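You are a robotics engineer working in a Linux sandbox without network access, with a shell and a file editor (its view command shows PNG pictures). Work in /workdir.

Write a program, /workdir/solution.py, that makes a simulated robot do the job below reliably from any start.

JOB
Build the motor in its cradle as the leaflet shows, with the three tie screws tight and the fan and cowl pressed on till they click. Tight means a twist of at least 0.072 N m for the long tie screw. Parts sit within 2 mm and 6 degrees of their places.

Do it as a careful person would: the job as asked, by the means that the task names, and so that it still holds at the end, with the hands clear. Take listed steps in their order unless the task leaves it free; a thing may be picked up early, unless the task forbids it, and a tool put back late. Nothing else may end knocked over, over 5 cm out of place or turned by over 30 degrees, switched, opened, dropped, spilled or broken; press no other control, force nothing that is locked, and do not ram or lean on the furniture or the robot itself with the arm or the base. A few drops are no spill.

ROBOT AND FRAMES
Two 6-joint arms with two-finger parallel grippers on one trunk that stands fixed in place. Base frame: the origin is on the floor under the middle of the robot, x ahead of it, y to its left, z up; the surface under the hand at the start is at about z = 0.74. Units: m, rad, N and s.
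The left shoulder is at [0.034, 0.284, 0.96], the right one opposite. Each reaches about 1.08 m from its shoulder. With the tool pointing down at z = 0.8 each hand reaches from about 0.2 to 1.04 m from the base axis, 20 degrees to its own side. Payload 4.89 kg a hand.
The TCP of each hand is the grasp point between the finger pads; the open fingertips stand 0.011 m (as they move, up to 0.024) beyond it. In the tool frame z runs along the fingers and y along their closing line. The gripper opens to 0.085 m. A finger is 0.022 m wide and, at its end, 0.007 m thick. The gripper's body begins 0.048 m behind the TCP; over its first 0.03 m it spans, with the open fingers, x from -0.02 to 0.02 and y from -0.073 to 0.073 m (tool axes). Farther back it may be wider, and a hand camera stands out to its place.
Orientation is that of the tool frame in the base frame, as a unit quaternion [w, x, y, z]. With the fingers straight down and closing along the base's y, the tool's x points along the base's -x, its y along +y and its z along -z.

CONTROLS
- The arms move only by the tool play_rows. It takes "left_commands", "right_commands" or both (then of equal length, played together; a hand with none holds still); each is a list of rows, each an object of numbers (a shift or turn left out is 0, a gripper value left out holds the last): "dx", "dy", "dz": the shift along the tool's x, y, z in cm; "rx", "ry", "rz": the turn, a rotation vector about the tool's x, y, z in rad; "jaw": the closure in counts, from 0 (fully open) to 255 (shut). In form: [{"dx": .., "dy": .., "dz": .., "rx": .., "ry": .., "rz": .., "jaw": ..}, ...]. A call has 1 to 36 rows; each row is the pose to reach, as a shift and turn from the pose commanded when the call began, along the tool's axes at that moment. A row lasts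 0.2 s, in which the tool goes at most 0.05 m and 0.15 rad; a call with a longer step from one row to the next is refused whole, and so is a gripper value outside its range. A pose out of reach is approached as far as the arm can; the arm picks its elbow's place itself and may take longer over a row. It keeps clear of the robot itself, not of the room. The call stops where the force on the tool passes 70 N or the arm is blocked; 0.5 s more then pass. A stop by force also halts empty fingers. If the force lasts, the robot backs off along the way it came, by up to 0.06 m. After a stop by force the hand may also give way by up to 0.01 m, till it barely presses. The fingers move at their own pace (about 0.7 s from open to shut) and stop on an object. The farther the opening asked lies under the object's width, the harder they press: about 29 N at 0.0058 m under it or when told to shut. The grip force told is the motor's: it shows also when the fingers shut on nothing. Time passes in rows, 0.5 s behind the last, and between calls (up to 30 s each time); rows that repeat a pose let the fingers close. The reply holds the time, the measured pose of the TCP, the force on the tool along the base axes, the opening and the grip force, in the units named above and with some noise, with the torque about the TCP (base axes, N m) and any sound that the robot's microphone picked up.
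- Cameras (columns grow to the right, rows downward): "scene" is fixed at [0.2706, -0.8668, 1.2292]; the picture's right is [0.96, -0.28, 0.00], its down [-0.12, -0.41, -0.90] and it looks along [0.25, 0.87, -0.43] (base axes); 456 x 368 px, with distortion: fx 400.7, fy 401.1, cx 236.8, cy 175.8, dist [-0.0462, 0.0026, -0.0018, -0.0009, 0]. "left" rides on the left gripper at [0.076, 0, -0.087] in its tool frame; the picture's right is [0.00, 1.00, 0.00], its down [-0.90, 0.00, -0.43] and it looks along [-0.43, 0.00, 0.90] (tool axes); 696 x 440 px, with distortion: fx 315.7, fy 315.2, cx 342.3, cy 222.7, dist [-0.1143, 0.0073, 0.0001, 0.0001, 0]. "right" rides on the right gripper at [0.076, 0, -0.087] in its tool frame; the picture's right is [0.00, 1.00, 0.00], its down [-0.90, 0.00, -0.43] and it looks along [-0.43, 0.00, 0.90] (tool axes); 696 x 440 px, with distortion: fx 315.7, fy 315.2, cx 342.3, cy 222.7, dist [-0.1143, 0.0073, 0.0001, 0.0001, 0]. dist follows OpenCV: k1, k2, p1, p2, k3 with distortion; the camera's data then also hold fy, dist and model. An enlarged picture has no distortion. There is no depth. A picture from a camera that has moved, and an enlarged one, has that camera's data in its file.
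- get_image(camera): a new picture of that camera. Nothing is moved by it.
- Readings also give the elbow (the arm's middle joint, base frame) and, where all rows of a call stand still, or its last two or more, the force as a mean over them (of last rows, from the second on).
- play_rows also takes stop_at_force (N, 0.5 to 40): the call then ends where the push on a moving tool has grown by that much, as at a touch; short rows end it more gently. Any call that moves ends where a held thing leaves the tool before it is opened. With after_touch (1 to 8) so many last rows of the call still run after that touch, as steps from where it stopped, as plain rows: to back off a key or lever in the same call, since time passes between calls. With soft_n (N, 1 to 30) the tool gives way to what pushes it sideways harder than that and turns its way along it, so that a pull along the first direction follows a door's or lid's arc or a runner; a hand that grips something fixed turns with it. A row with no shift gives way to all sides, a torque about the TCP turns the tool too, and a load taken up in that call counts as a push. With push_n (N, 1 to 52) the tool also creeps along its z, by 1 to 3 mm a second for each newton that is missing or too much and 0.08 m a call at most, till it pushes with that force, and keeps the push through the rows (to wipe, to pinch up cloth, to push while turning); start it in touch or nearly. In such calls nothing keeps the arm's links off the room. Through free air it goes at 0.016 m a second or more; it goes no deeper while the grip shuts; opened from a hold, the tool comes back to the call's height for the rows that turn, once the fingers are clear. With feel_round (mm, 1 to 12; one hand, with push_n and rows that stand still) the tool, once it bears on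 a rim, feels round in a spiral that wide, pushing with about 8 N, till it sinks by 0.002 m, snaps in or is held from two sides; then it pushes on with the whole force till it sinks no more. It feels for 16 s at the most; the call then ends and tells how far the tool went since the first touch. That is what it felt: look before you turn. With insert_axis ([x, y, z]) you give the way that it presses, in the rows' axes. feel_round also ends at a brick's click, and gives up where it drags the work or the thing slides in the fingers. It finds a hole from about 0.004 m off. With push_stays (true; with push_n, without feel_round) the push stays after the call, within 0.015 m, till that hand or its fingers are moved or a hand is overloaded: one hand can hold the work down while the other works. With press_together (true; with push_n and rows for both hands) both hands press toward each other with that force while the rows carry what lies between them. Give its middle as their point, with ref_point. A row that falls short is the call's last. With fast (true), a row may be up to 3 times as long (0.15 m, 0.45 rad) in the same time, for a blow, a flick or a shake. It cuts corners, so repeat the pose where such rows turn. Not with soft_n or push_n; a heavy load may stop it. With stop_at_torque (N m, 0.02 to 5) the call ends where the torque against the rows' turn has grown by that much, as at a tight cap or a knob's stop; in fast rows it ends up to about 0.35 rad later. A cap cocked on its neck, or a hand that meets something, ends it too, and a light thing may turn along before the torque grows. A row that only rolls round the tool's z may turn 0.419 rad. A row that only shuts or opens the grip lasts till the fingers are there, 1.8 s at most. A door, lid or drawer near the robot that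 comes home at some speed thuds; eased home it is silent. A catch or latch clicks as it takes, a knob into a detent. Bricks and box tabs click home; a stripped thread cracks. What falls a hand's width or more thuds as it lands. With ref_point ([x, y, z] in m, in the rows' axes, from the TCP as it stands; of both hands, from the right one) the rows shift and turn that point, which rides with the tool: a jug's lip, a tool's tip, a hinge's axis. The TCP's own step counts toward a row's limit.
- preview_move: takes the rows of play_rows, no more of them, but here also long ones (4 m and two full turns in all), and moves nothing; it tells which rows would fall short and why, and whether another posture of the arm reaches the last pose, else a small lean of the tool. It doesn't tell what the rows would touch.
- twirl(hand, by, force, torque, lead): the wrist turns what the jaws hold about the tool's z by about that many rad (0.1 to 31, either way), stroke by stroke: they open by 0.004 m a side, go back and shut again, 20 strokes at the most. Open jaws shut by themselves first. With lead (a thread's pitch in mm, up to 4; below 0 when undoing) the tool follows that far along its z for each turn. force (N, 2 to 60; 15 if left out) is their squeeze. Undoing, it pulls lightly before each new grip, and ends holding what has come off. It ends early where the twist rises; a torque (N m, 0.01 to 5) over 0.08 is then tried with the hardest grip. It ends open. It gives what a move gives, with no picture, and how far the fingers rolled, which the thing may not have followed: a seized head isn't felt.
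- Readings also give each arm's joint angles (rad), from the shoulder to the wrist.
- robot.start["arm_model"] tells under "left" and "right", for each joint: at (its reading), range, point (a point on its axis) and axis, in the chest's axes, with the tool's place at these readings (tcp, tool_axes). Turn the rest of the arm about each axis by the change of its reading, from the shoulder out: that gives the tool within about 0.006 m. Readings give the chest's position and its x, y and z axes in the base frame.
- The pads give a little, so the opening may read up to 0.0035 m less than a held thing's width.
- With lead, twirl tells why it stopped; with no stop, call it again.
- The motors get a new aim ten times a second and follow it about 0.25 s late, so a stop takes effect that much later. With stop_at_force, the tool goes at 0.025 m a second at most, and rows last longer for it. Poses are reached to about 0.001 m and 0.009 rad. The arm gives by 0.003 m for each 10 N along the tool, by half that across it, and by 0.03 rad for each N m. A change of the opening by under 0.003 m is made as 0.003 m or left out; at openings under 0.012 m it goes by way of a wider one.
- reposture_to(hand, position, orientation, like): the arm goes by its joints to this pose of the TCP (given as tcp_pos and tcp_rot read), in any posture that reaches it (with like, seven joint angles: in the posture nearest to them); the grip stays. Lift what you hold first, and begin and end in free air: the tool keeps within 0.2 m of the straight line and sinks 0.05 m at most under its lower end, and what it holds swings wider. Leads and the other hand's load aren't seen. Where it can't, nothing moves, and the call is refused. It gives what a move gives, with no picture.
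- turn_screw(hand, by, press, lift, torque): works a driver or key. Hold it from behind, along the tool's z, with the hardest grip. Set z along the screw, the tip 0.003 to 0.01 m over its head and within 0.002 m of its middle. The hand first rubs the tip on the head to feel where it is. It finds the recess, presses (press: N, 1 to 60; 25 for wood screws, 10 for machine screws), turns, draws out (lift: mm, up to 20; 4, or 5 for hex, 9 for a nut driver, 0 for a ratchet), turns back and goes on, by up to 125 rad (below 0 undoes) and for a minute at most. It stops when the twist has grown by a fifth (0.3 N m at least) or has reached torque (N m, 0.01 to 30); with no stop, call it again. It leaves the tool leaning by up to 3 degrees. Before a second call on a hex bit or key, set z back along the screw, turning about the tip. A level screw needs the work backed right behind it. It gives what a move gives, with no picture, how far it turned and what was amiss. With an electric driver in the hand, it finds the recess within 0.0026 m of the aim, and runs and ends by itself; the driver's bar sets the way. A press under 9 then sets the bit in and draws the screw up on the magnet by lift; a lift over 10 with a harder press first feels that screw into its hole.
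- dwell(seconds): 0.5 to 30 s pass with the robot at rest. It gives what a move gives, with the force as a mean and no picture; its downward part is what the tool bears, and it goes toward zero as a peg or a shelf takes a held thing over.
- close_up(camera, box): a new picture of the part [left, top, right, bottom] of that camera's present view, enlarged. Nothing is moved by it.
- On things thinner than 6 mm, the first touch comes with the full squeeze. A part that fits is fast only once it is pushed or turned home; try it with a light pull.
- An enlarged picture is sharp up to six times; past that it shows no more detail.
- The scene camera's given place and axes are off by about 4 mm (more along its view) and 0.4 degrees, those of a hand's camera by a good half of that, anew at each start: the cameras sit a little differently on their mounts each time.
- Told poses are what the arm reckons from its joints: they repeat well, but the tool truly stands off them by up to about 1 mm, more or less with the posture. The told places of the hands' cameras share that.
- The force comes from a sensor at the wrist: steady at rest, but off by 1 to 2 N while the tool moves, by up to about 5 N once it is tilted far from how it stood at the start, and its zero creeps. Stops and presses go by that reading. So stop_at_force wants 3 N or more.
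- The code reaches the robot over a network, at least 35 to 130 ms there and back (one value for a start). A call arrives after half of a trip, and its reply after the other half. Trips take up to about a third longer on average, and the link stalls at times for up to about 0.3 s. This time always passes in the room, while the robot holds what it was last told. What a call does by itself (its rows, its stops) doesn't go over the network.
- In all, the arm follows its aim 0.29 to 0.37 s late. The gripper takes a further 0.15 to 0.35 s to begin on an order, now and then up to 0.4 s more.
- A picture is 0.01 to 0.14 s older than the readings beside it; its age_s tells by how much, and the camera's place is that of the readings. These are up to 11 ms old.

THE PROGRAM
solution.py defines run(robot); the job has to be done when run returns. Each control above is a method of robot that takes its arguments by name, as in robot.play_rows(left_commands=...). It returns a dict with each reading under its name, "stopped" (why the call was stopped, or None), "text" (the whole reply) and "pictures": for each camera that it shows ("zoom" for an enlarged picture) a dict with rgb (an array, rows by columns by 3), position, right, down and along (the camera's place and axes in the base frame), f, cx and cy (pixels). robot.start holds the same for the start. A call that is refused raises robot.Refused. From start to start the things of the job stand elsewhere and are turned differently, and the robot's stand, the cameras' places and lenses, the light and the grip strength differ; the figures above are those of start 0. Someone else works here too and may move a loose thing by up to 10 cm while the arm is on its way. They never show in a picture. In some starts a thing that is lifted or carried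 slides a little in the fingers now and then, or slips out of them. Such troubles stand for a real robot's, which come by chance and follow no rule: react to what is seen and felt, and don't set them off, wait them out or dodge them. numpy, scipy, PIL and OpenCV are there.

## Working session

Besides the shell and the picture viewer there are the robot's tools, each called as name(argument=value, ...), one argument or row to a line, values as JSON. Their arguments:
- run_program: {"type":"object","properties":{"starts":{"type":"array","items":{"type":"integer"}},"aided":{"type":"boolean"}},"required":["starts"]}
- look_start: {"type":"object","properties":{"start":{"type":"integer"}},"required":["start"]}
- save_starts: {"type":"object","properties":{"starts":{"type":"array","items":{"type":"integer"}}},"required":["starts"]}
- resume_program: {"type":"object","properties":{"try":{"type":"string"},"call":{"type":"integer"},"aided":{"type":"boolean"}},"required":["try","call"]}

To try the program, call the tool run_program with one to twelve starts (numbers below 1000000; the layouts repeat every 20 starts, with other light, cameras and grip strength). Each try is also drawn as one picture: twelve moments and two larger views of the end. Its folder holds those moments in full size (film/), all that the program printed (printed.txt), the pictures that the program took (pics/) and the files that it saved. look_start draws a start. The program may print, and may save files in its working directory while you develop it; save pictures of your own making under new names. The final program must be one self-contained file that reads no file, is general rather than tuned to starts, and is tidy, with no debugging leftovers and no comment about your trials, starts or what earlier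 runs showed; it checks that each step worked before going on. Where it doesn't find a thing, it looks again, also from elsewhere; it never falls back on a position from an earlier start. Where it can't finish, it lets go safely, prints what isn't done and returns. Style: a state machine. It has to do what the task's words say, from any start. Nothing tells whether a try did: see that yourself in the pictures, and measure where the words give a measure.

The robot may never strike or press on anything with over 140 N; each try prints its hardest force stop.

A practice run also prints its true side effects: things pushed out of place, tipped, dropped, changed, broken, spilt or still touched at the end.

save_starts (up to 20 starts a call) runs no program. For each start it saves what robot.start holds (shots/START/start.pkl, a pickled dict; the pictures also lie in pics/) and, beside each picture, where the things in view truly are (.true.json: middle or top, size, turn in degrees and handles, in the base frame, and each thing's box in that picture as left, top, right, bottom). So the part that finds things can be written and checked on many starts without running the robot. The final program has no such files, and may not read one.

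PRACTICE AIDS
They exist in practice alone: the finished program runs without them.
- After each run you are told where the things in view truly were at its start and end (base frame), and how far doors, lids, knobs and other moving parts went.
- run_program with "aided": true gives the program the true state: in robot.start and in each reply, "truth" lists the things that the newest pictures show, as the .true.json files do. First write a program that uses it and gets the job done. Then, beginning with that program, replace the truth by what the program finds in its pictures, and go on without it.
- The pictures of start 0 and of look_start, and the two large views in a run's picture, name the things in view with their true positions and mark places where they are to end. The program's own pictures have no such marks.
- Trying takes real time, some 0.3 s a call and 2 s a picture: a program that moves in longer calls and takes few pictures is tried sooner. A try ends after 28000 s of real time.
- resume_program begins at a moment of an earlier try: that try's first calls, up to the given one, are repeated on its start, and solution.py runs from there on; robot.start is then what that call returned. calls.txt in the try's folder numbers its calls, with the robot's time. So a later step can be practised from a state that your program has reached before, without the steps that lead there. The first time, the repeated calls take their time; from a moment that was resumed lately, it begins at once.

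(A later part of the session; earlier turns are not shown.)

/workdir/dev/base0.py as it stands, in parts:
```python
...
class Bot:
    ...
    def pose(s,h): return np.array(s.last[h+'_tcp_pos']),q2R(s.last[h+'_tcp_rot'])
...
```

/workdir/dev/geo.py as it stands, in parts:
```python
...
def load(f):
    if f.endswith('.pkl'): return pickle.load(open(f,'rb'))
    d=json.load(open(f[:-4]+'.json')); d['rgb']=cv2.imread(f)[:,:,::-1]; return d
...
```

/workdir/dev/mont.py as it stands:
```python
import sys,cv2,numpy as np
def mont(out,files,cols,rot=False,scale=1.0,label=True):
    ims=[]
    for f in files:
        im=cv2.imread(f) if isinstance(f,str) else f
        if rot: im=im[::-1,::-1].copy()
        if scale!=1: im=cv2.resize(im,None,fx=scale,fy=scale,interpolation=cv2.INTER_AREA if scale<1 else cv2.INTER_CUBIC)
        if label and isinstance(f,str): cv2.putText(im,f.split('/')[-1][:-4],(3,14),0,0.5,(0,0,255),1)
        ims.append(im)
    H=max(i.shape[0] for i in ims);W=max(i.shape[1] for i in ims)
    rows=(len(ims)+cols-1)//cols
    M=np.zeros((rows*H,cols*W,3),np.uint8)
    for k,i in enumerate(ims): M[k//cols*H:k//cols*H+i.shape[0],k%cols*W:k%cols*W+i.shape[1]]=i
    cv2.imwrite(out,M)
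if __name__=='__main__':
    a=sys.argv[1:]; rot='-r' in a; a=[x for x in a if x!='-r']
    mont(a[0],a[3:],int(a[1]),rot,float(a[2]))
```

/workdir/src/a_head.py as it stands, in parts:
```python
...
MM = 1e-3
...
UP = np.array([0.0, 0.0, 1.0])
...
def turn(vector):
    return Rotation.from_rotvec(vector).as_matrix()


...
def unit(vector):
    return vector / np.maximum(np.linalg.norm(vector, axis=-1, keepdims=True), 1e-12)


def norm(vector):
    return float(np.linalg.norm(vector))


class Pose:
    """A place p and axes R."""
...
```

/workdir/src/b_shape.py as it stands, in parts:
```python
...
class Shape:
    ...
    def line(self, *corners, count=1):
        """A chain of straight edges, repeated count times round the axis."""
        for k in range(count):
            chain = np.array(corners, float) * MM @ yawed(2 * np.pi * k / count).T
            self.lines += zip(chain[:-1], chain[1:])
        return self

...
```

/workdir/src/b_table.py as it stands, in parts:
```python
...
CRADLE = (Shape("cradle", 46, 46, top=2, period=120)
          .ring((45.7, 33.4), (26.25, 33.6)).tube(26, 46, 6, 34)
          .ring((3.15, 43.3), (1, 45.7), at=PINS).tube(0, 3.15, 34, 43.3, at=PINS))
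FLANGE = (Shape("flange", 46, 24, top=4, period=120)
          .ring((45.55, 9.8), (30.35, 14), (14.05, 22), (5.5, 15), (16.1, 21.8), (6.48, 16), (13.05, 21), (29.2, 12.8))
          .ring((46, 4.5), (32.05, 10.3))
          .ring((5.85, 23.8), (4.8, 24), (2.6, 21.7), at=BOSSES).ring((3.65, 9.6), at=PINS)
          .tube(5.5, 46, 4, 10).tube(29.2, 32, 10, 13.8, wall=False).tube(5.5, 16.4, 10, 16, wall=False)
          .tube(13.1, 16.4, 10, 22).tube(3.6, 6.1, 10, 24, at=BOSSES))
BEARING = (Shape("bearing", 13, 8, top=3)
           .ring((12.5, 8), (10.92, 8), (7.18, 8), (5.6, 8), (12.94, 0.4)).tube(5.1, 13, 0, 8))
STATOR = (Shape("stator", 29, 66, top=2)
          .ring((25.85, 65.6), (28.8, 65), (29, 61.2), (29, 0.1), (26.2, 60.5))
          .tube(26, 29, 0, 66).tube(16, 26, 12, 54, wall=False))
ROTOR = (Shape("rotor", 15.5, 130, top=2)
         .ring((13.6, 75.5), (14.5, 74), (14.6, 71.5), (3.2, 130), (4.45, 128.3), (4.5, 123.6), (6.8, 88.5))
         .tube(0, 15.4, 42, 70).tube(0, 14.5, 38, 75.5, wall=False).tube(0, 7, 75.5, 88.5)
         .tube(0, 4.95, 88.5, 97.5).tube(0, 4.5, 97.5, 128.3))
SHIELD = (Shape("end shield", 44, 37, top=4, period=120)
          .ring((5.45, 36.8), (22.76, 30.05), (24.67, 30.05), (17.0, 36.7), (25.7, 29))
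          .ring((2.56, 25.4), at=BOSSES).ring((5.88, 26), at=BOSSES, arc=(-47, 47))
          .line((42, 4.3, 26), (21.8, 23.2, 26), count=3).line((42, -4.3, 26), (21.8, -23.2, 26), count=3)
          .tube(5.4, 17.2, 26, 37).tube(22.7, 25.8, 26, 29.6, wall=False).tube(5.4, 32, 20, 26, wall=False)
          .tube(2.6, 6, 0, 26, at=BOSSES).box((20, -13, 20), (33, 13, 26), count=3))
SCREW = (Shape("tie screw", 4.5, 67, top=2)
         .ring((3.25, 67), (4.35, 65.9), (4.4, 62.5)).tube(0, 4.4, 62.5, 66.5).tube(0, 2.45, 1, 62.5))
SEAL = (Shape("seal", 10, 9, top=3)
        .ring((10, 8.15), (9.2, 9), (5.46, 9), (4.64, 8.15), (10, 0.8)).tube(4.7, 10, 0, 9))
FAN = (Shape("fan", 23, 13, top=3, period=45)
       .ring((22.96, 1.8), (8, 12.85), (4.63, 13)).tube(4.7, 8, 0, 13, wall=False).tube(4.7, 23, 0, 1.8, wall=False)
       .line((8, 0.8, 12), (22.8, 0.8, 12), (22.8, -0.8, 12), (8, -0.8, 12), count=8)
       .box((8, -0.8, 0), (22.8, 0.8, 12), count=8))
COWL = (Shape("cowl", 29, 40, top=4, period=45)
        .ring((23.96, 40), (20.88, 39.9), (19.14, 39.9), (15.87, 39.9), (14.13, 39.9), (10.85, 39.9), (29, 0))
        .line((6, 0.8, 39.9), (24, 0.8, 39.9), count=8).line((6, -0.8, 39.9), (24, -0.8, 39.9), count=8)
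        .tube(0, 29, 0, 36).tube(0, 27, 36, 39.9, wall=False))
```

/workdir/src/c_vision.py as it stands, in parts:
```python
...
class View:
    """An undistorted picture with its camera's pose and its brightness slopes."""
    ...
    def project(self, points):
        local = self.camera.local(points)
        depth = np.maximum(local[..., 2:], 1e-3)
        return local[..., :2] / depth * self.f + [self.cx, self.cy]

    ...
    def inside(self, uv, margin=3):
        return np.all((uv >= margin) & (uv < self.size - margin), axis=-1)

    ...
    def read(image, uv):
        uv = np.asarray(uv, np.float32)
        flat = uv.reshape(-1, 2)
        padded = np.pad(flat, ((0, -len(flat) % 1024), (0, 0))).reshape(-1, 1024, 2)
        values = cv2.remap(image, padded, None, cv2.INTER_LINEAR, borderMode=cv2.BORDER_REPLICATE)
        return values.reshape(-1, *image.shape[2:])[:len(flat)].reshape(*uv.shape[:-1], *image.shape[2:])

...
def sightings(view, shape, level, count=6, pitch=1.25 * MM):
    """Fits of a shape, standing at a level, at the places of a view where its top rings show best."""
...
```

```bash
cd /workdir && ls runs/010_start1/pics && python3 dev/mont.py v/a.png 2 1 runs/010_start1/pics/*zoom.png && cat shots/1/pics/000_scene.true.json | head -60
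```

```text
000_left.json
000_left.png
000_right.json
000_right.png
000_scene.json
000_scene.png
002_zoom.json
002_zoom.png
003_zoom.json
003_zoom.png
006_zoom.json
006_zoom.png
007_zoom.json
007_zoom.png
{"time_s": 0.0, "things": [{"name": "round motor flange", "centre": [0.348, 0.099, 0.752], "size": [0.092, 0.092, 0.024], "yaw": -71.0, "tilt": 0, "foot_top_z": [0.74, 0.764], "box": [181, 184, 220, 205]}, {"name": "small sealed bearing", "centre": [0.305, 0.277, 0.744], "size": [0.026, 0.026, 0.008], "yaw": -58.0, "tilt": 0, "foot_top_z": [0.74, 0.748], "box": [176, 168, 186, 174]}, {"name": "small sealed bearing", "centre": [0.29, 0.336, 0.744], "size": [0.026, 0.026, 0.008], "yaw": -80.0, "tilt": 0, "foot_top_z": [0.74, 0.748], "box": [172, 161, 181, 167]}, {"name": "finned motor stator", "centre": [0.529, 0.172, 0.773], "size": [0.058, 0.058, 0.066], "yaw": -95.0, "tilt": 0, "foot_top_z": [0.74, 0.806], "box": [259, 156, 282, 188]}, {"name": "motor rotor", "centre": [0.495, 0.315, 0.81], "size": [0.031, 0.031, 0.13], "yaw": -90.0, "tilt": 0, "foot_top_z": [0.745, 0.875], "box": [244, 119, 255, 151]}, {"name": "motor end shield", "centre": [0.393, -0.08, 0.759], "size": [0.079, 0.077, 0.037], "yaw": -129.0, "tilt": 0, "foot_top_z": [0.74, 0.777], "box": [204, 212, 244, 239]}, {"name": "rubber shaft seal", "centre": [0.365, -0.192, 0.744], "size": [0.02, 0.02, 0.009], "yaw": -101.0, "tilt": 0, "foot_top_z": [0.74, 0.749], "box": [211, 258, 222, 268]}, {"name": "long tie screw", "centre": [0.525, -0.127, 0.776], "size": [0.009, 0.009, 0.067], "yaw": -90.0, "tilt": 0, "foot_top_z": [0.743, 0.81], "box": [296, 208, 302, 225]}, {"name": "long tie screw", "centre": [0.525, -0.165, 0.776], "size": [0.009, 0.009, 0.067], "yaw": -90.0, "tilt": 0, "foot_top_z": [0.743, 0.81],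 "box": [301, 217, 307, 235]}, {"name": "long tie screw", "centre": [0.525, -0.203, 0.776], "size": [0.009, 0.009, 0.067], "yaw": -90.0, "tilt": 0, "foot_top_z": [0.743, 0.81], "box": [307, 227, 313, 246]}, {"name": "cooling fan", "centre": [0.378, -0.248, 0.746], "size": [0.046, 0.046, 0.013], "yaw": -97.0, "tilt": 0, "foot_top_z": [0.74, 0.753], "box": [214, 269, 242, 291]}, {"name": "fan cowl", "centre": [0.313, -0.338, 0.76], "size": [0.058, 0.058, 0.04], "yaw": -63.0, "tilt": 0, "foot_top_z": [0.74, 0.78], "box": [167, 288, 209, 336]}, {"name": "cross screwdriver", "centre": [0.518, -0.295, 0.845], "size": [0.204, 0.034, 0.031], "yaw": 102.0, "tilt": 87, "foot_top_z": [0.742, 0.948], "handles": [[0.519, -0.299, 0.902]], "box": [316, 170, 343, 256]}, {"name": "leaflet", "centre": [0.754, 0.113, 0.873], "size": [0.42, 0.193, 0.265], "yaw": -72.0, "tilt": 0, "foot_top_z": [0.74, 1.005], "box": [286, 69, 469, 233]}, {"name": "ear defenders", "centre": [0.805, 0.475, 0.781], "size": [0.126, 0.191, 0.082], "yaw": -75.0, "tilt": 0, "foot_top_z": [0.74, 0.822], "handles": [[0.892, 0.499, 0.757]]}, {"name": "masking tape", "centre": [0.805, -0.335, 0.752], "size": [0.112, 0.112, 0.025], "yaw": -84.0, "tilt": 0, "foot_top_z": [0.74, 0.765], "box": [461, 264, 475, 303]}]}
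```

View /workdir/v/a.png

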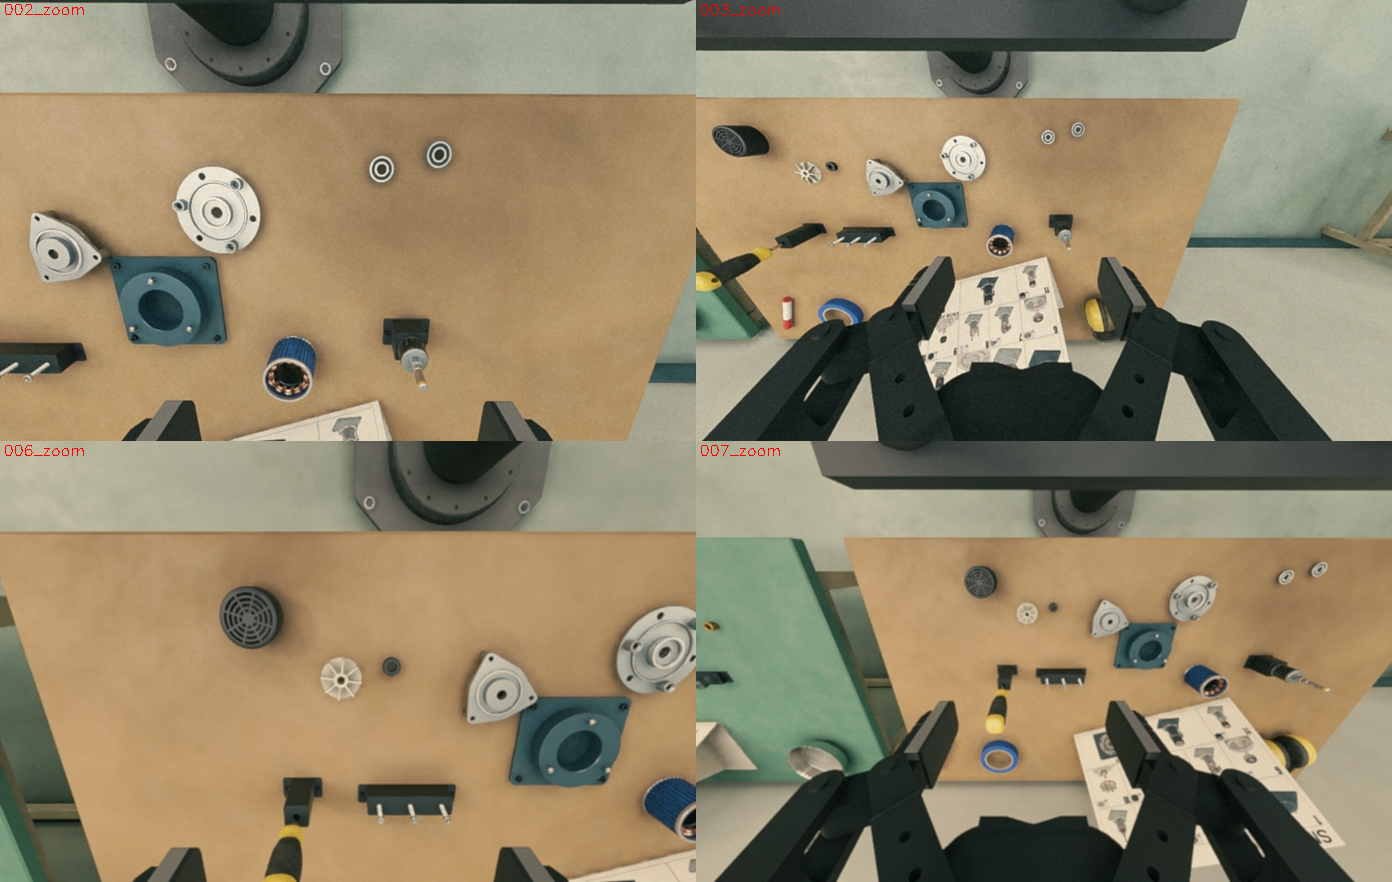

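```bash
cd /workdir && cat > dev/t5.py <<'EOF'
import time
exec(open('/workdir/dev/geo.py').read())
N={'round motor flange':(FLANGE,0),'small sealed bearing':(BEARING,0),'finned motor stator':(STATOR,0),'motor rotor':(ROTOR,5),'motor end shield':(SHIELD,0),'rubber shaft seal':(SEAL,0),'long tie screw':(SCREW,3),'cooling fan':(FAN,0),'fan cowl':(COWL,0)}
for st in (1,2,4,7):
    T=json.load(open(f'/workdir/shots/{st}/pics/000_scene.true.json'))['things']
    for f,names in (('002',list(N)[:4]+['cr']),('006',list(N)[4:]+['cr'])):
        v=View(load(f'/workdir/runs/010_start{st}/pics/{f}_zoom.png'))
        for n in names:
            sh,lv=N.get(n,(CRADLE,0)); t=time.time()
            F=sightings(v,sh,0.74+lv*MM); t=time.time()-t
            tr=[np.array(x['centre'][:2]) for x in T if x['name']==n] or [np.array([.455,.025])]
            print(st,f,'%-10s %.1fs'%(sh.name,t),' '.join('%.2f(%s)'%(x.score,'%.0f'%min(norm(x.pose.p[:2]-c)/MM for c in tr)) for x in F))
EOF
python3 dev/t5.py
```

```text
1 002 flange     1.1s 0.60(2) 0.24(144) 0.23(193) 0.20(186) 0.16(239) 0.15(180)
1 002 bearing    0.1s 0.80(2) 0.76(2) 0.48(187) 0.32(344) 0.23(228) 0.16(303)
1 002 stator     0.2s 0.70(4) 0.54(198) 0.29(269) 0.24(31) 0.17(144) 0.16(162)
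1 002 rotor      0.2s 0.50(3) 0.34(199) 0.34(205) 0.34(379) 0.31(249) 0.19(141)
1 002 cradle     0.5s 0.65(3) 0.41(134) 0.25(166) 0.22(159) 0.21(122) 0.19(20)
1 006 end shield 0.9s 0.65(8) 0.39(271) 0.34(123) 0.29(172) 0.28(265) 0.25(172)
1 006 seal       0.1s 0.77(3) 0.33(213) 0.32(273) 0.28(301) 0.25(130) 0.24(302)
1 006 tie screw  0.1s 0.55(167) 0.48(151) 0.36(97) 0.28(90) 0.21(123) 0.15(179)
1 006 fan        0.4s 0.67(3) 0.31(181) 0.19(352) 0.11(250) 0.11(324) 0.10(57)
1 006 cowl       0.4s 0.62(3) 0.31(572) 0.28(267) 0.27(426) 0.22(107) 0.15(377)
1 006 cradle     0.6s 0.61(2) 0.50(129) 0.23(125) 0.22(393) 0.22(21) 0.16(376)
2 002 flange     1.2s 0.65(2) 0.27(292) 0.22(137) 0.15(128) 0.15(177) 0.11(78)
2 002 bearing    0.1s 0.82(2) 0.74(1) 0.61(127) 0.32(129) 0.22(206) 0.22(373)
2 002 stator     0.1s 0.74(3) 0.55(147) 0.33(335) 0.25(29) 0.21(116) 0.16(172)
2 002 rotor      0.1s 0.55(2) 0.43(180) 0.42(415) 0.38(108) 0.37(215) 0.32(406)
2 002 cradle     0.5s 0.67(1) 0.49(154) 0.26(194) 0.25(203) 0.17(199) 0.17(22)
2 006 end shield 0.9s 0.68(10) 0.39(210) 0.38(347) 0.35(160) 0.22(134) 0.12(194)
2 006 seal       0.1s 0.75(3) 0.34(272) 0.33(250) 0.31(182) 0.27(100) 0.25(322)
2 006 tie screw  0.1s 0.55(166) 0.49(116) 0.39(154) 0.33(92) 0.31(95) 0.12(125)
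2 006 fan        0.4s 0.68(4) 0.36(95) 0.34(148) 0.13(323) 0.11(166) 0.11(220)
2 006 cowl       0.4s 0.60(3) 0.34(207) 0.28(256) 0.25(89) 0.17(24) 0.16(344)
2 006 cradle     0.5s 0.62(5) 0.54(133) 0.53(125) 0.27(356) 0.25(167) 0.19(25)
4 002 flange     1.1s 0.59(2) 0.23(340) 0.22(229) 0.18(209) 0.13(158) 0.13(265)
4 002 bearing    0.1s 0.71(2) 0.56(159) 0.52(2) 0.22(352) 0.21(300) 0.16(438)
4 002 stator     0.1s 0.66(287) 0.59(4) 0.31(255) 0.21(41) 0.19(162) 0.15(240)
4 002 rotor      0.1s 0.47(0) 0.40(206) 0.36(220) 0.35(401) 0.26(222) 0.19(94)
4 002 cradle     0.5s 0.64(1) 0.39(216) 0.27(173) 0.22(144) 0.20(130) 0.16(19)
4 006 end shield 0.8s 0.67(10) 0.45(231) 0.31(143) 0.27(309) 0.25(104) 0.22(216)
4 006 seal       0.1s 0.66(3) 0.34(350) 0.34(310) 0.33(263) 0.24(207) 0.21(394)
4 006 tie screw  0.1s 0.53(150) 0.50(116) 0.41(154) 0.36(96) 0.33(93) 0.17(126)
4 006 fan        0.3s 0.72(4) 0.38(140) 0.31(434) 0.30(108) 0.11(208) 0.11(117)
4 006 cowl       0.3s 0.50(2) 0.30(229) 0.25(503) 0.25(134) 0.23(523) 0.20(25)
4 006 cradle     0.5s 0.62(4) 0.26(140) 0.25(191) 0.25(369) 0.23(18) 0.11(135)
7 002 flange     1.0s 0.65(6) 0.19(164) 0.19(306) 0.18(212) 0.12(163) 0.08(97)
7 002 bearing    0.1s 0.70(6) 0.69(5) 0.57(159) 0.37(438) 0.24(356) 0.21(253)
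7 002 stator     0.1s 0.70(7) 0.52(220) 0.34(324) 0.21(159) 0.19(32) 0.18(213)
7 002 rotor      0.1s 0.52(6) 0.38(184) 0.33(157) 0.33(120) 0.31(392) 0.28(140)
7 002 cradle     0.4s 0.67(5) 0.44(175) 0.24(236) 0.22(215) 0.21(127) 0.20(22)
7 006 end shield 0.7s 0.72(10) 0.46(256) 0.37(302) 0.32(136) 0.23(92) 0.09(207)
7 006 seal       0.1s 0.73(4) 0.38(297) 0.36(244) 0.35(341) 0.27(382) 0.25(209)
7 006 tie screw  0.1s 0.71(306) 0.49(176) 0.44(100) 0.40(153) 0.35(90) 0.30(98)
7 006 fan        0.3s 0.73(4) 0.59(237) 0.34(85) 0.13(160) 0.13(236) 0.11(149)
7 006 cowl       0.3s 0.70(4) 0.37(250) 0.35(612) 0.31(296) 0.27(220) 0.20(25)
7 006 cradle     0.4s 0.64(3) 0.28(143) 0.27(387) 0.23(138) 0.20(370) 0.20(23)
```

```bash
cd /workdir && python3 dev/mont.py v/a.png 3 0.8 runs/010_start{2,4,7}/pics/002_zoom.png runs/010_start{2,4,7}/pics/006_zoom.png && python3 dev/mont.py v/b.png 5 0.7 shots/{0..19}/pics/000_scene.png
```

```text
(no output)
```

View /workdir/v/a.png

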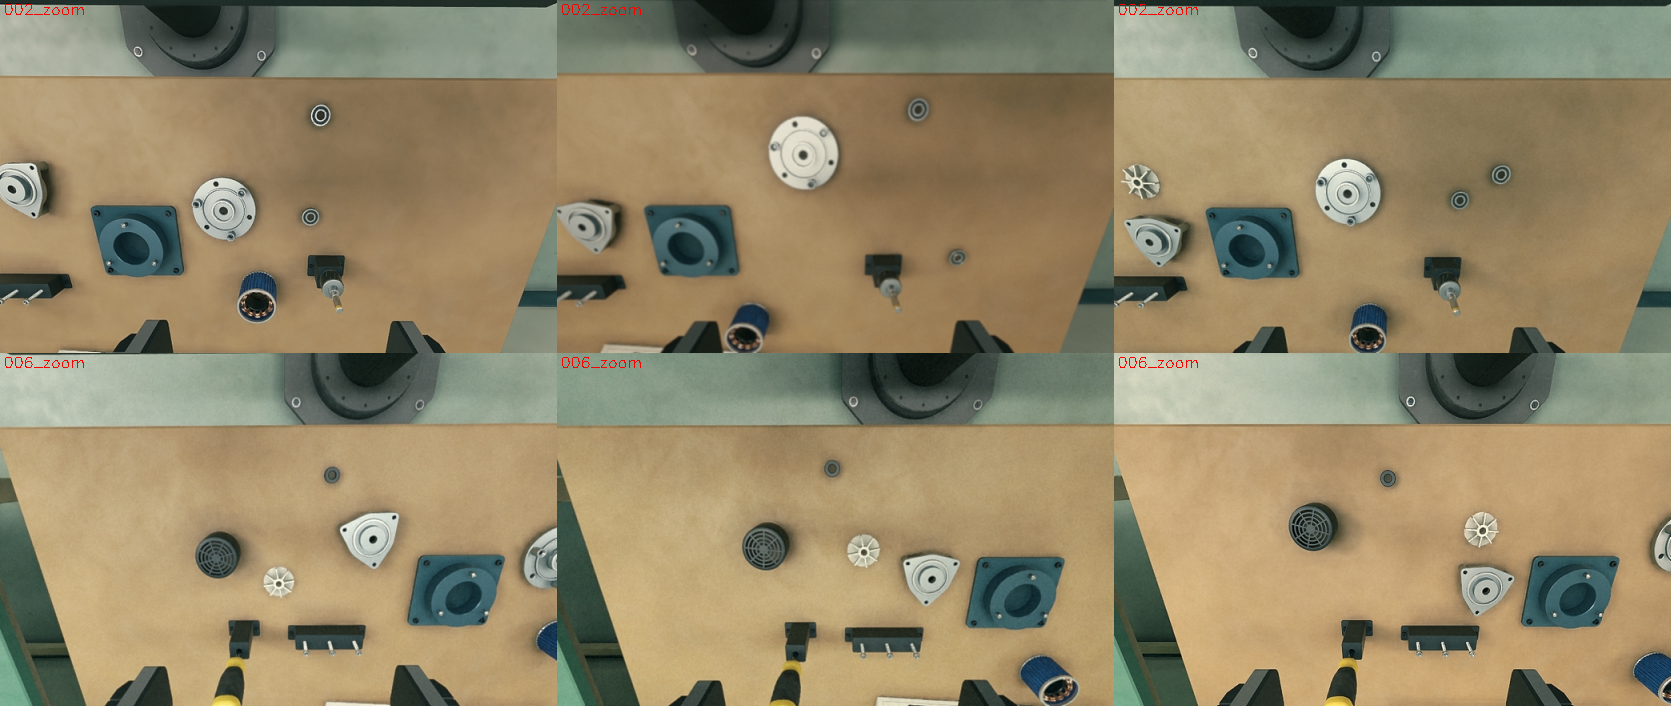

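View /workdir/v/b.png

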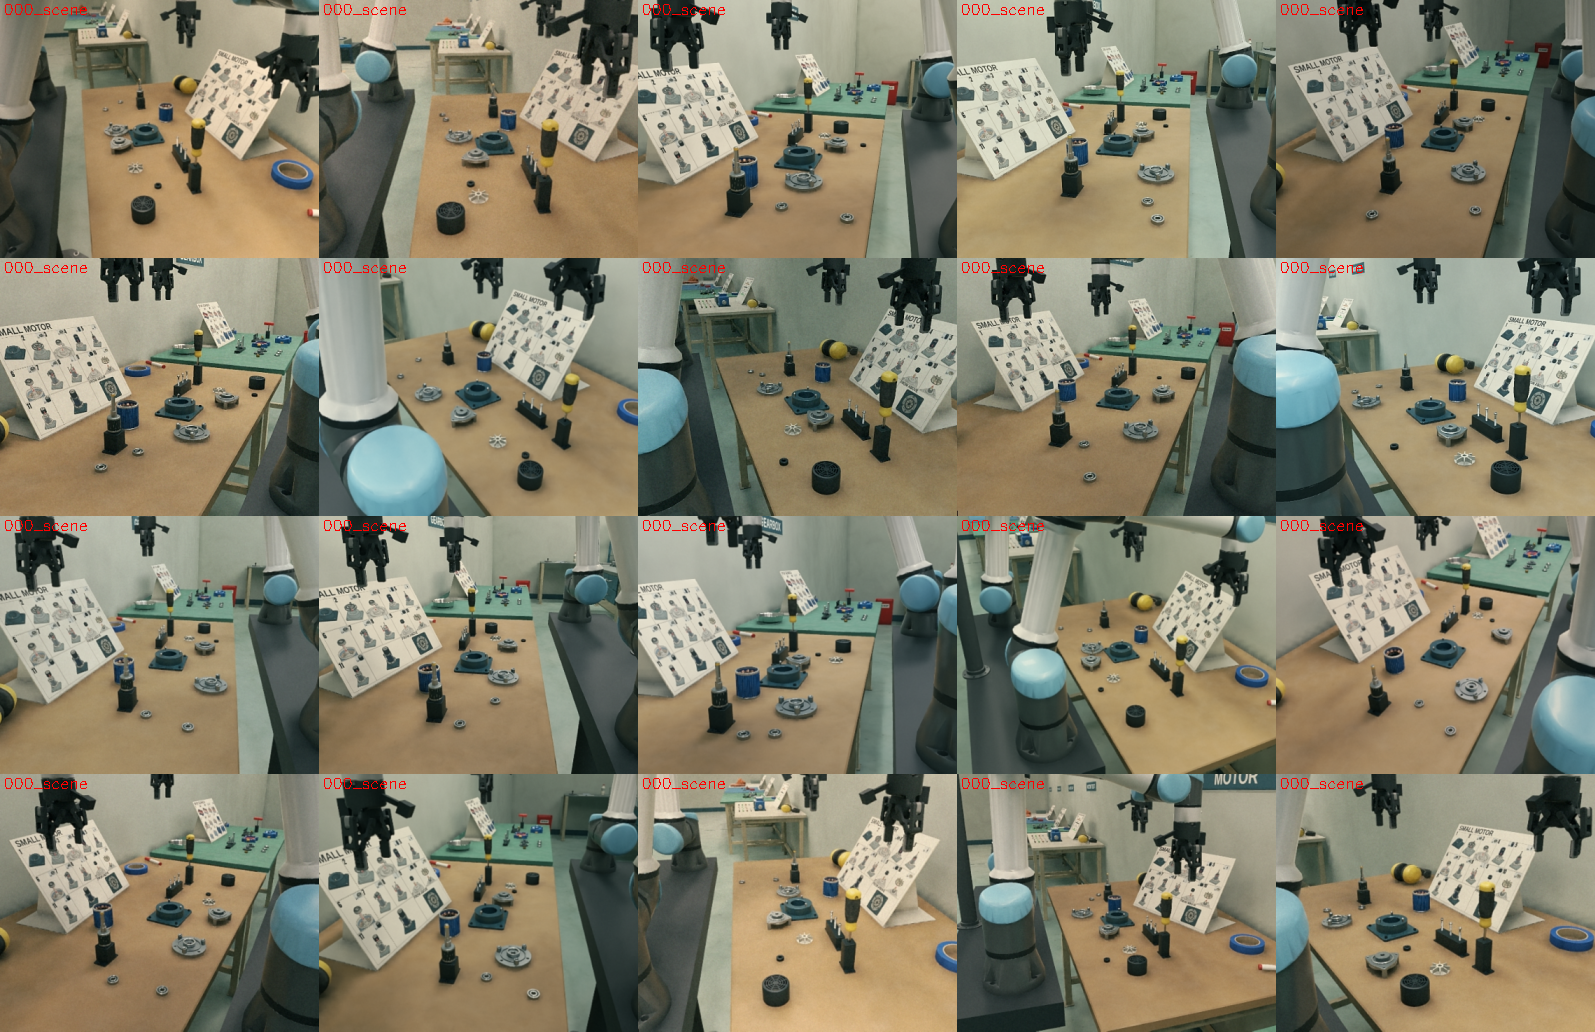

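```bash
cd /workdir && for r in 002 003 004 005 006 007 008 009; do echo $r $(ls runs/${r}_start0/*.pkl 2>/dev/null | xargs -n1 basename 2>/dev/null | tr '\n' ' '); done; cat dev/rect.py; ls v
```

```text
002 leaf.pkl leaf_0.pkl leaf_1.pkl leaf_2.pkl leaf_3.pkl leaf_4.pkl leaf_5.pkl leaf_6.pkl leaf_7.pkl leaf_8.pkl
003 l0.pkl l0_0.pkl l0_1.pkl l1.pkl l1_0.pkl l1_1.pkl l2.pkl l2_0.pkl l2_1.pkl l3.pkl l3_0.pkl l3_1.pkl l4.pkl l4_0.pkl l4_1.pkl l5.pkl l5_0.pkl l5_1.pkl
004 bearing_top.pkl cradle_obl.pkl cradle_top.pkl flange_obl.pkl flange_top.pkl rotor_top.pkl stator_top.pkl
005 bearing_obl.pkl bearing_top.pkl cowl_obl.pkl cowl_top.pkl cradle_obl.pkl cradle_top.pkl driver_obl.pkl driver_top.pkl fan_obl.pkl fan_top.pkl flange_obl.pkl flange_top.pkl rotor_obl.pkl rotor_top.pkl screws_obl.pkl screws_top.pkl seal_obl.pkl seal_top.pkl shield_obl.pkl shield_top.pkl stator_obl.pkl stator_top.pkl
006
007
008 bearing_0.pkl bearing_1.pkl bearing_2.pkl cowl_0.pkl cowl_1.pkl cowl_2.pkl cradle_0.pkl cradle_1.pkl cradle_2.pkl cradle_3.pkl cradle_4.pkl cradle_5.pkl cradle_6.pkl cradle_7.pkl driver_0.pkl driver_1.pkl driver_2.pkl fan_0.pkl fan_1.pkl fan_2.pkl flange_0.pkl flange_1.pkl flange_2.pkl rotor_0.pkl rotor_1.pkl rotor_2.pkl screws_0.pkl screws_1.pkl screws_2.pkl seal_0.pkl seal_1.pkl seal_2.pkl shield_0.pkl shield_1.pkl shield_2.pkl stator_0.pkl stator_1.pkl stator_2.pkl
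009
import sys; sys.path.insert(0,'/workdir/dev')
from base0 import *
from mont import mont
def load(f): return pickle.load(open(f,'rb'))
def rect(pic,o,ex,ey,xr,yr,s=8,tick=5):
    xs=np.arange(xr[0],xr[1],1/s); ys=np.arange(yr[1],yr[0],-1/s)
    X,Y=np.meshgrid(xs,ys); P=np.array(o)+(X.ravel()[:,None]*ex+Y.ravel()[:,None]*ey)/1000
    uv=proj(pic,P).reshape(*X.shape,2).astype(np.float32)
    im=cv2.remap(pic['rgb'][:,:,::-1].copy(),uv[...,0],uv[...,1],cv2.INTER_CUBIC)
    ov=im.copy()
    for x in range(int(np.ceil(xr[0]/tick))*tick,int(xr[1])+1,tick):
        u=int(round((x-xr[0])*s)); cv2.line(ov,(u,0),(u,im.shape[0]),(0,0,255) if x%10==0 else (255,0,0),1)
    for y in range(int(np.ceil(yr[0]/tick))*tick,int(yr[1])+1,tick):
        v=int(round((yr[1]-y)*s)); cv2.line(ov,(0,v),(im.shape[1],v),(0,0,255) if y%10==0 else (255,0,0),1)
    im=cv2.addWeighted(im,0.75,ov,0.25,0)
    for x in range(int(np.ceil(xr[0]/10))*10,int(xr[1])+1,10): cv2.putText(im,str(x),(int((x-xr[0])*s)-8,im.shape[0]-3),0,0.4,(0,0,200),1)
    for y in range(int(np.ceil(yr[0]/10))*10,int(yr[1])+1,10): cv2.putText(im,str(y),(2,int((yr[1]-y)*s)+4),0,0.4,(0,0,200),1)
    return im
def side(pic,c,xr,yr,s=8):
    d=np.array(c)-pic['position']; d[2]=0; d/=np.linalg.norm(d); ex=np.cross(d,[0,0,1])
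    return rect(pic,c,ex,np.array([0,0,1.]),xr,yr,s)
def top(pic,c,r,s=8,yaw=0):
    return rect(pic,c,Rz(yaw)[:,0],Rz(yaw)[:,1],(-r,r),(-r,r),s)
a.png
b.png
c.png
sc0.png
sc1.png
```

```bash
cd /workdir && python3 - <<'EOF'
exec(open('/workdir/dev/geo.py').read())
F=['runs/005_start0/driver_obl.pkl','runs/005_start0/driver_top.pkl']+[f'runs/008_start0/driver_{k}.pkl' for k in range(3)]+['runs/005_start0/screws_top.pkl']+[f'runs/008_start0/screws_{k}.pkl' for k in range(3)]
ims=[]
for f in F:
    p=load(f); ims.append(p['rgb'][:,:,::-1].copy()); print(f,np.array(p['position'])*1000,p['along'],p['f'])
mont('v/a.png',ims,3,scale=0.85)
EOF
```

```text
runs/005_start0/driver_obl.pkl [ 305.9 -371.2 1097.5] [ 0.81  0.29 -0.51] 566.6
runs/005_start0/driver_top.pkl [ 517.5 -296.6 1171.1] [ 0.25  0.01 -0.97] 523.8
runs/008_start0/driver_0.pkl [ 518.5 -293.8 1225.8] [ 0.25 -0.01 -0.97] 805.3
runs/008_start0/driver_1.pkl [ 241.5 -245.7 1010.7] [ 0.98 -0.18 -0.1 ] 645.8
runs/008_start0/driver_2.pkl [ 245.6 -261.4 1031.4] [ 0.99 -0.11 -0.1 ] 633.5
runs/005_start0/screws_top.pkl [ 447.9 -244.4 1050.1] [ 0.2  -0.03 -0.98] 1104.9
runs/008_start0/screws_0.pkl [ 525.6 -164.  1044.4] [ 0.25  0.01 -0.97] 1322.1
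runs/008_start0/screws_1.pkl [ 415.6 -164.2  976.4] [ 0.7  -0.   -0.71] 1119.1
runs/008_start0/screws_2.pkl [ 276.2 -229.4 1003.1] [ 0.96  0.24 -0.13] 1368.0
```

View /workdir/v/a.png

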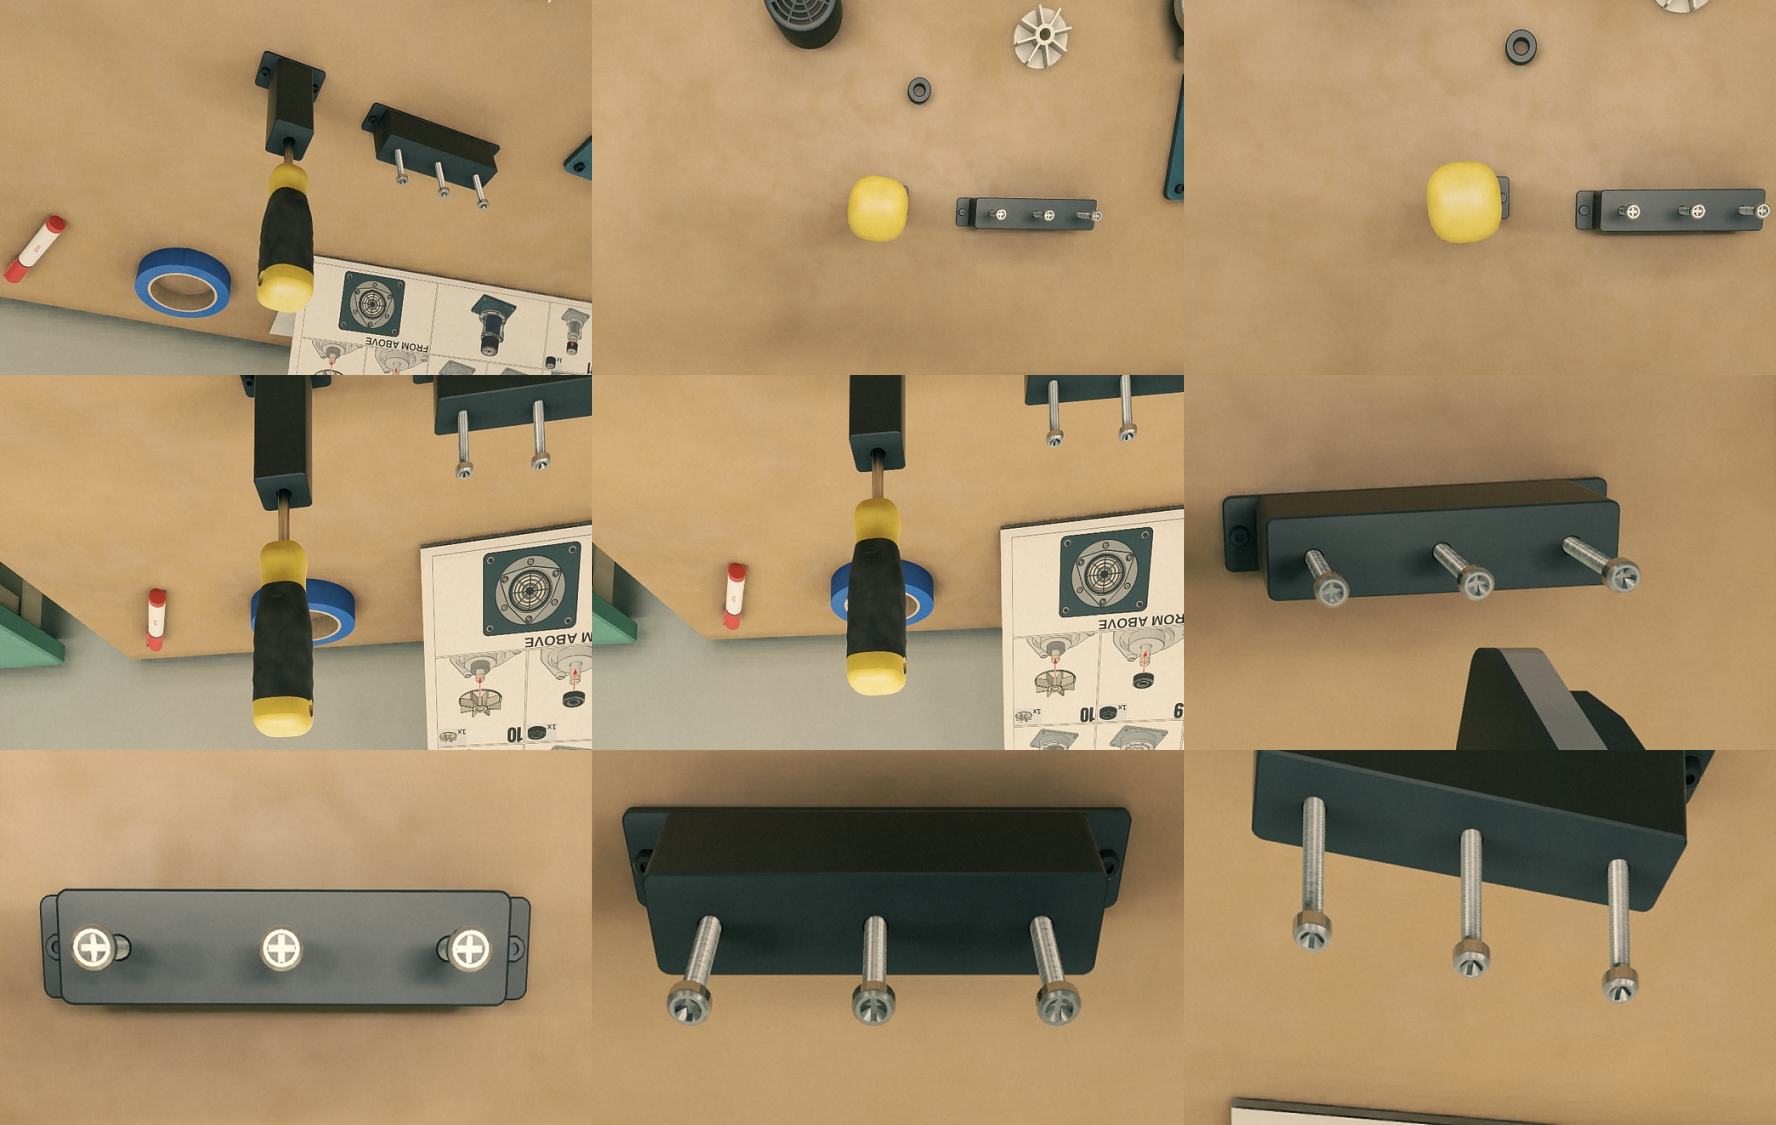

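```bash
cd /workdir && cat > dev/t6.py <<'EOF'
exec(open('/workdir/dev/geo.py').read())
ims=[]
for st in (1,2,4,7):
    for f in ('002','006'):
        v=View(load(f'/workdir/runs/010_start{st}/pics/{f}_zoom.png'))
        grid=np.stack(np.meshgrid(np.arange(0.28,0.6,0.01),np.arange(-0.45,0.45,0.01),[0.74]),-1).reshape(-1,3)
        uv=v.project(grid); tint=np.median(v.read(v.image,uv[v.inside(uv)]),0)
        shade=np.log((v.image+8)/(tint+8)); grey=shade.mean(2); d=np.linalg.norm(shade-grey[...,None],axis=2)
        print(tint)
        im=np.dstack([np.clip(d*800,0,255)]*3).astype(np.uint8); im[(d>0.16)]=(0,160,0); im[grey<-0.75]=(200,0,0)
        yel=(shade[...,1]-shade[...,2]>0.25)&(grey>-0.75); im[yel]=(0,255,255)
        ims.append(im)
mont('v/a.png',ims,3,scale=0.8)
EOF
python3 dev/t6.py
```

```text
[172.34 143.79 103.47]
[180.14 147.56 102.46]
[159.69 133.78  98.79]
[184.49 159.1  116.11]
[155.54 127.58  89.98]
[179.81 155.85 110.52]
[155.1  134.03  98.16]
[188.24 156.35 111.33]
```

View /workdir/v/a.png

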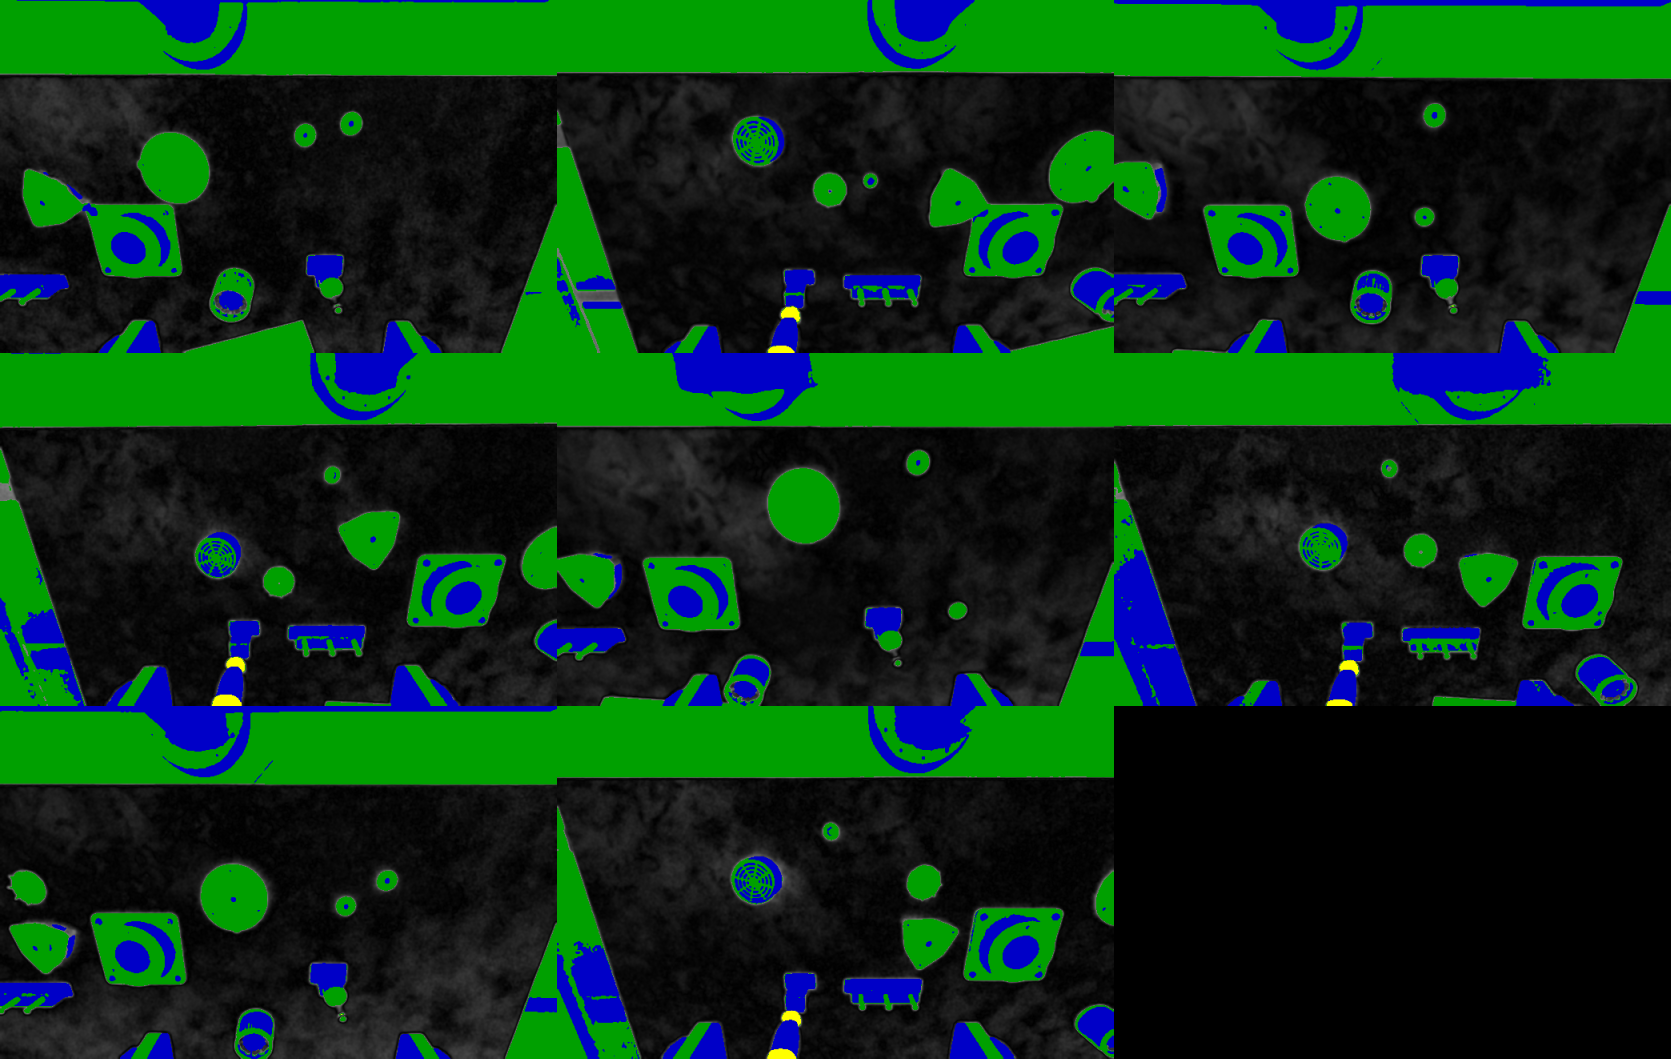

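```bash
cd /workdir && python3 - <<'EOF'
exec(open('/workdir/dev/geo.py').read())
MR=Pose(np.array([2.66,-.2,1.62])*MM,turn(np.array([.92,1.08,-.67])*1e-3))
def rect(v,o,ex,ey,xr,yr,s):
    xs=np.arange(xr[0],xr[1],1/s); ys=np.arange(yr[1],yr[0],-1/s); X,Y=np.meshgrid(xs,ys)
    im=v.read(v.image,v.project(np.array(o)+(X[...,None]*ex+Y[...,None]*ey)*MM))[:,:,::-1].astype(np.uint8).copy(); ov=im.copy()
    for x in range(-100,100,5): cv2.line(ov,(int((x-xr[0])*s),0),(int((x-xr[0])*s),9999),(0,0,255) if x%10==0 else (255,0,0),1)
    for y in range(-100,300,5): cv2.line(ov,(0,int((yr[1]-y)*s)),(9999,int((yr[1]-y)*s)),(0,0,255) if y%10==0 else (255,0,0),1)
    im=cv2.addWeighted(im,.8,ov,.2,0)
    for y in range(-100,300,10): cv2.putText(im,str(y),(2,int((yr[1]-y)*s)+4),0,0.4,(0,0,200),1)
    for x in range(-100,100,10): cv2.putText(im,str(x),(int((x-xr[0])*s)-8,im.shape[0]-3),0,0.4,(0,0,200),1)
    return im
ims=[]
c=np.array([0.5175,-0.29,0.7405])
for f in ['runs/005_start0/driver_obl.pkl','runs/008_start0/driver_1.pkl','runs/008_start0/driver_2.pkl']:
    v=View(load(f),MR); d=c-v.camera.p; d[2]=0; d=unit(d)
    ims.append(rect(v,c,np.cross(d,UP),UP,(-35,45),(-10,225),4.5))
v=View(load('runs/008_start0/driver_0.pkl'),MR)
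ims.append(rect(v,c+UP*0.19,np.array([1,0,0]),np.array([0,1,0]),(-25,25),(-35,15),8))
mont('v/a.png',ims,4)
EOF
```

```text
(no output)
```

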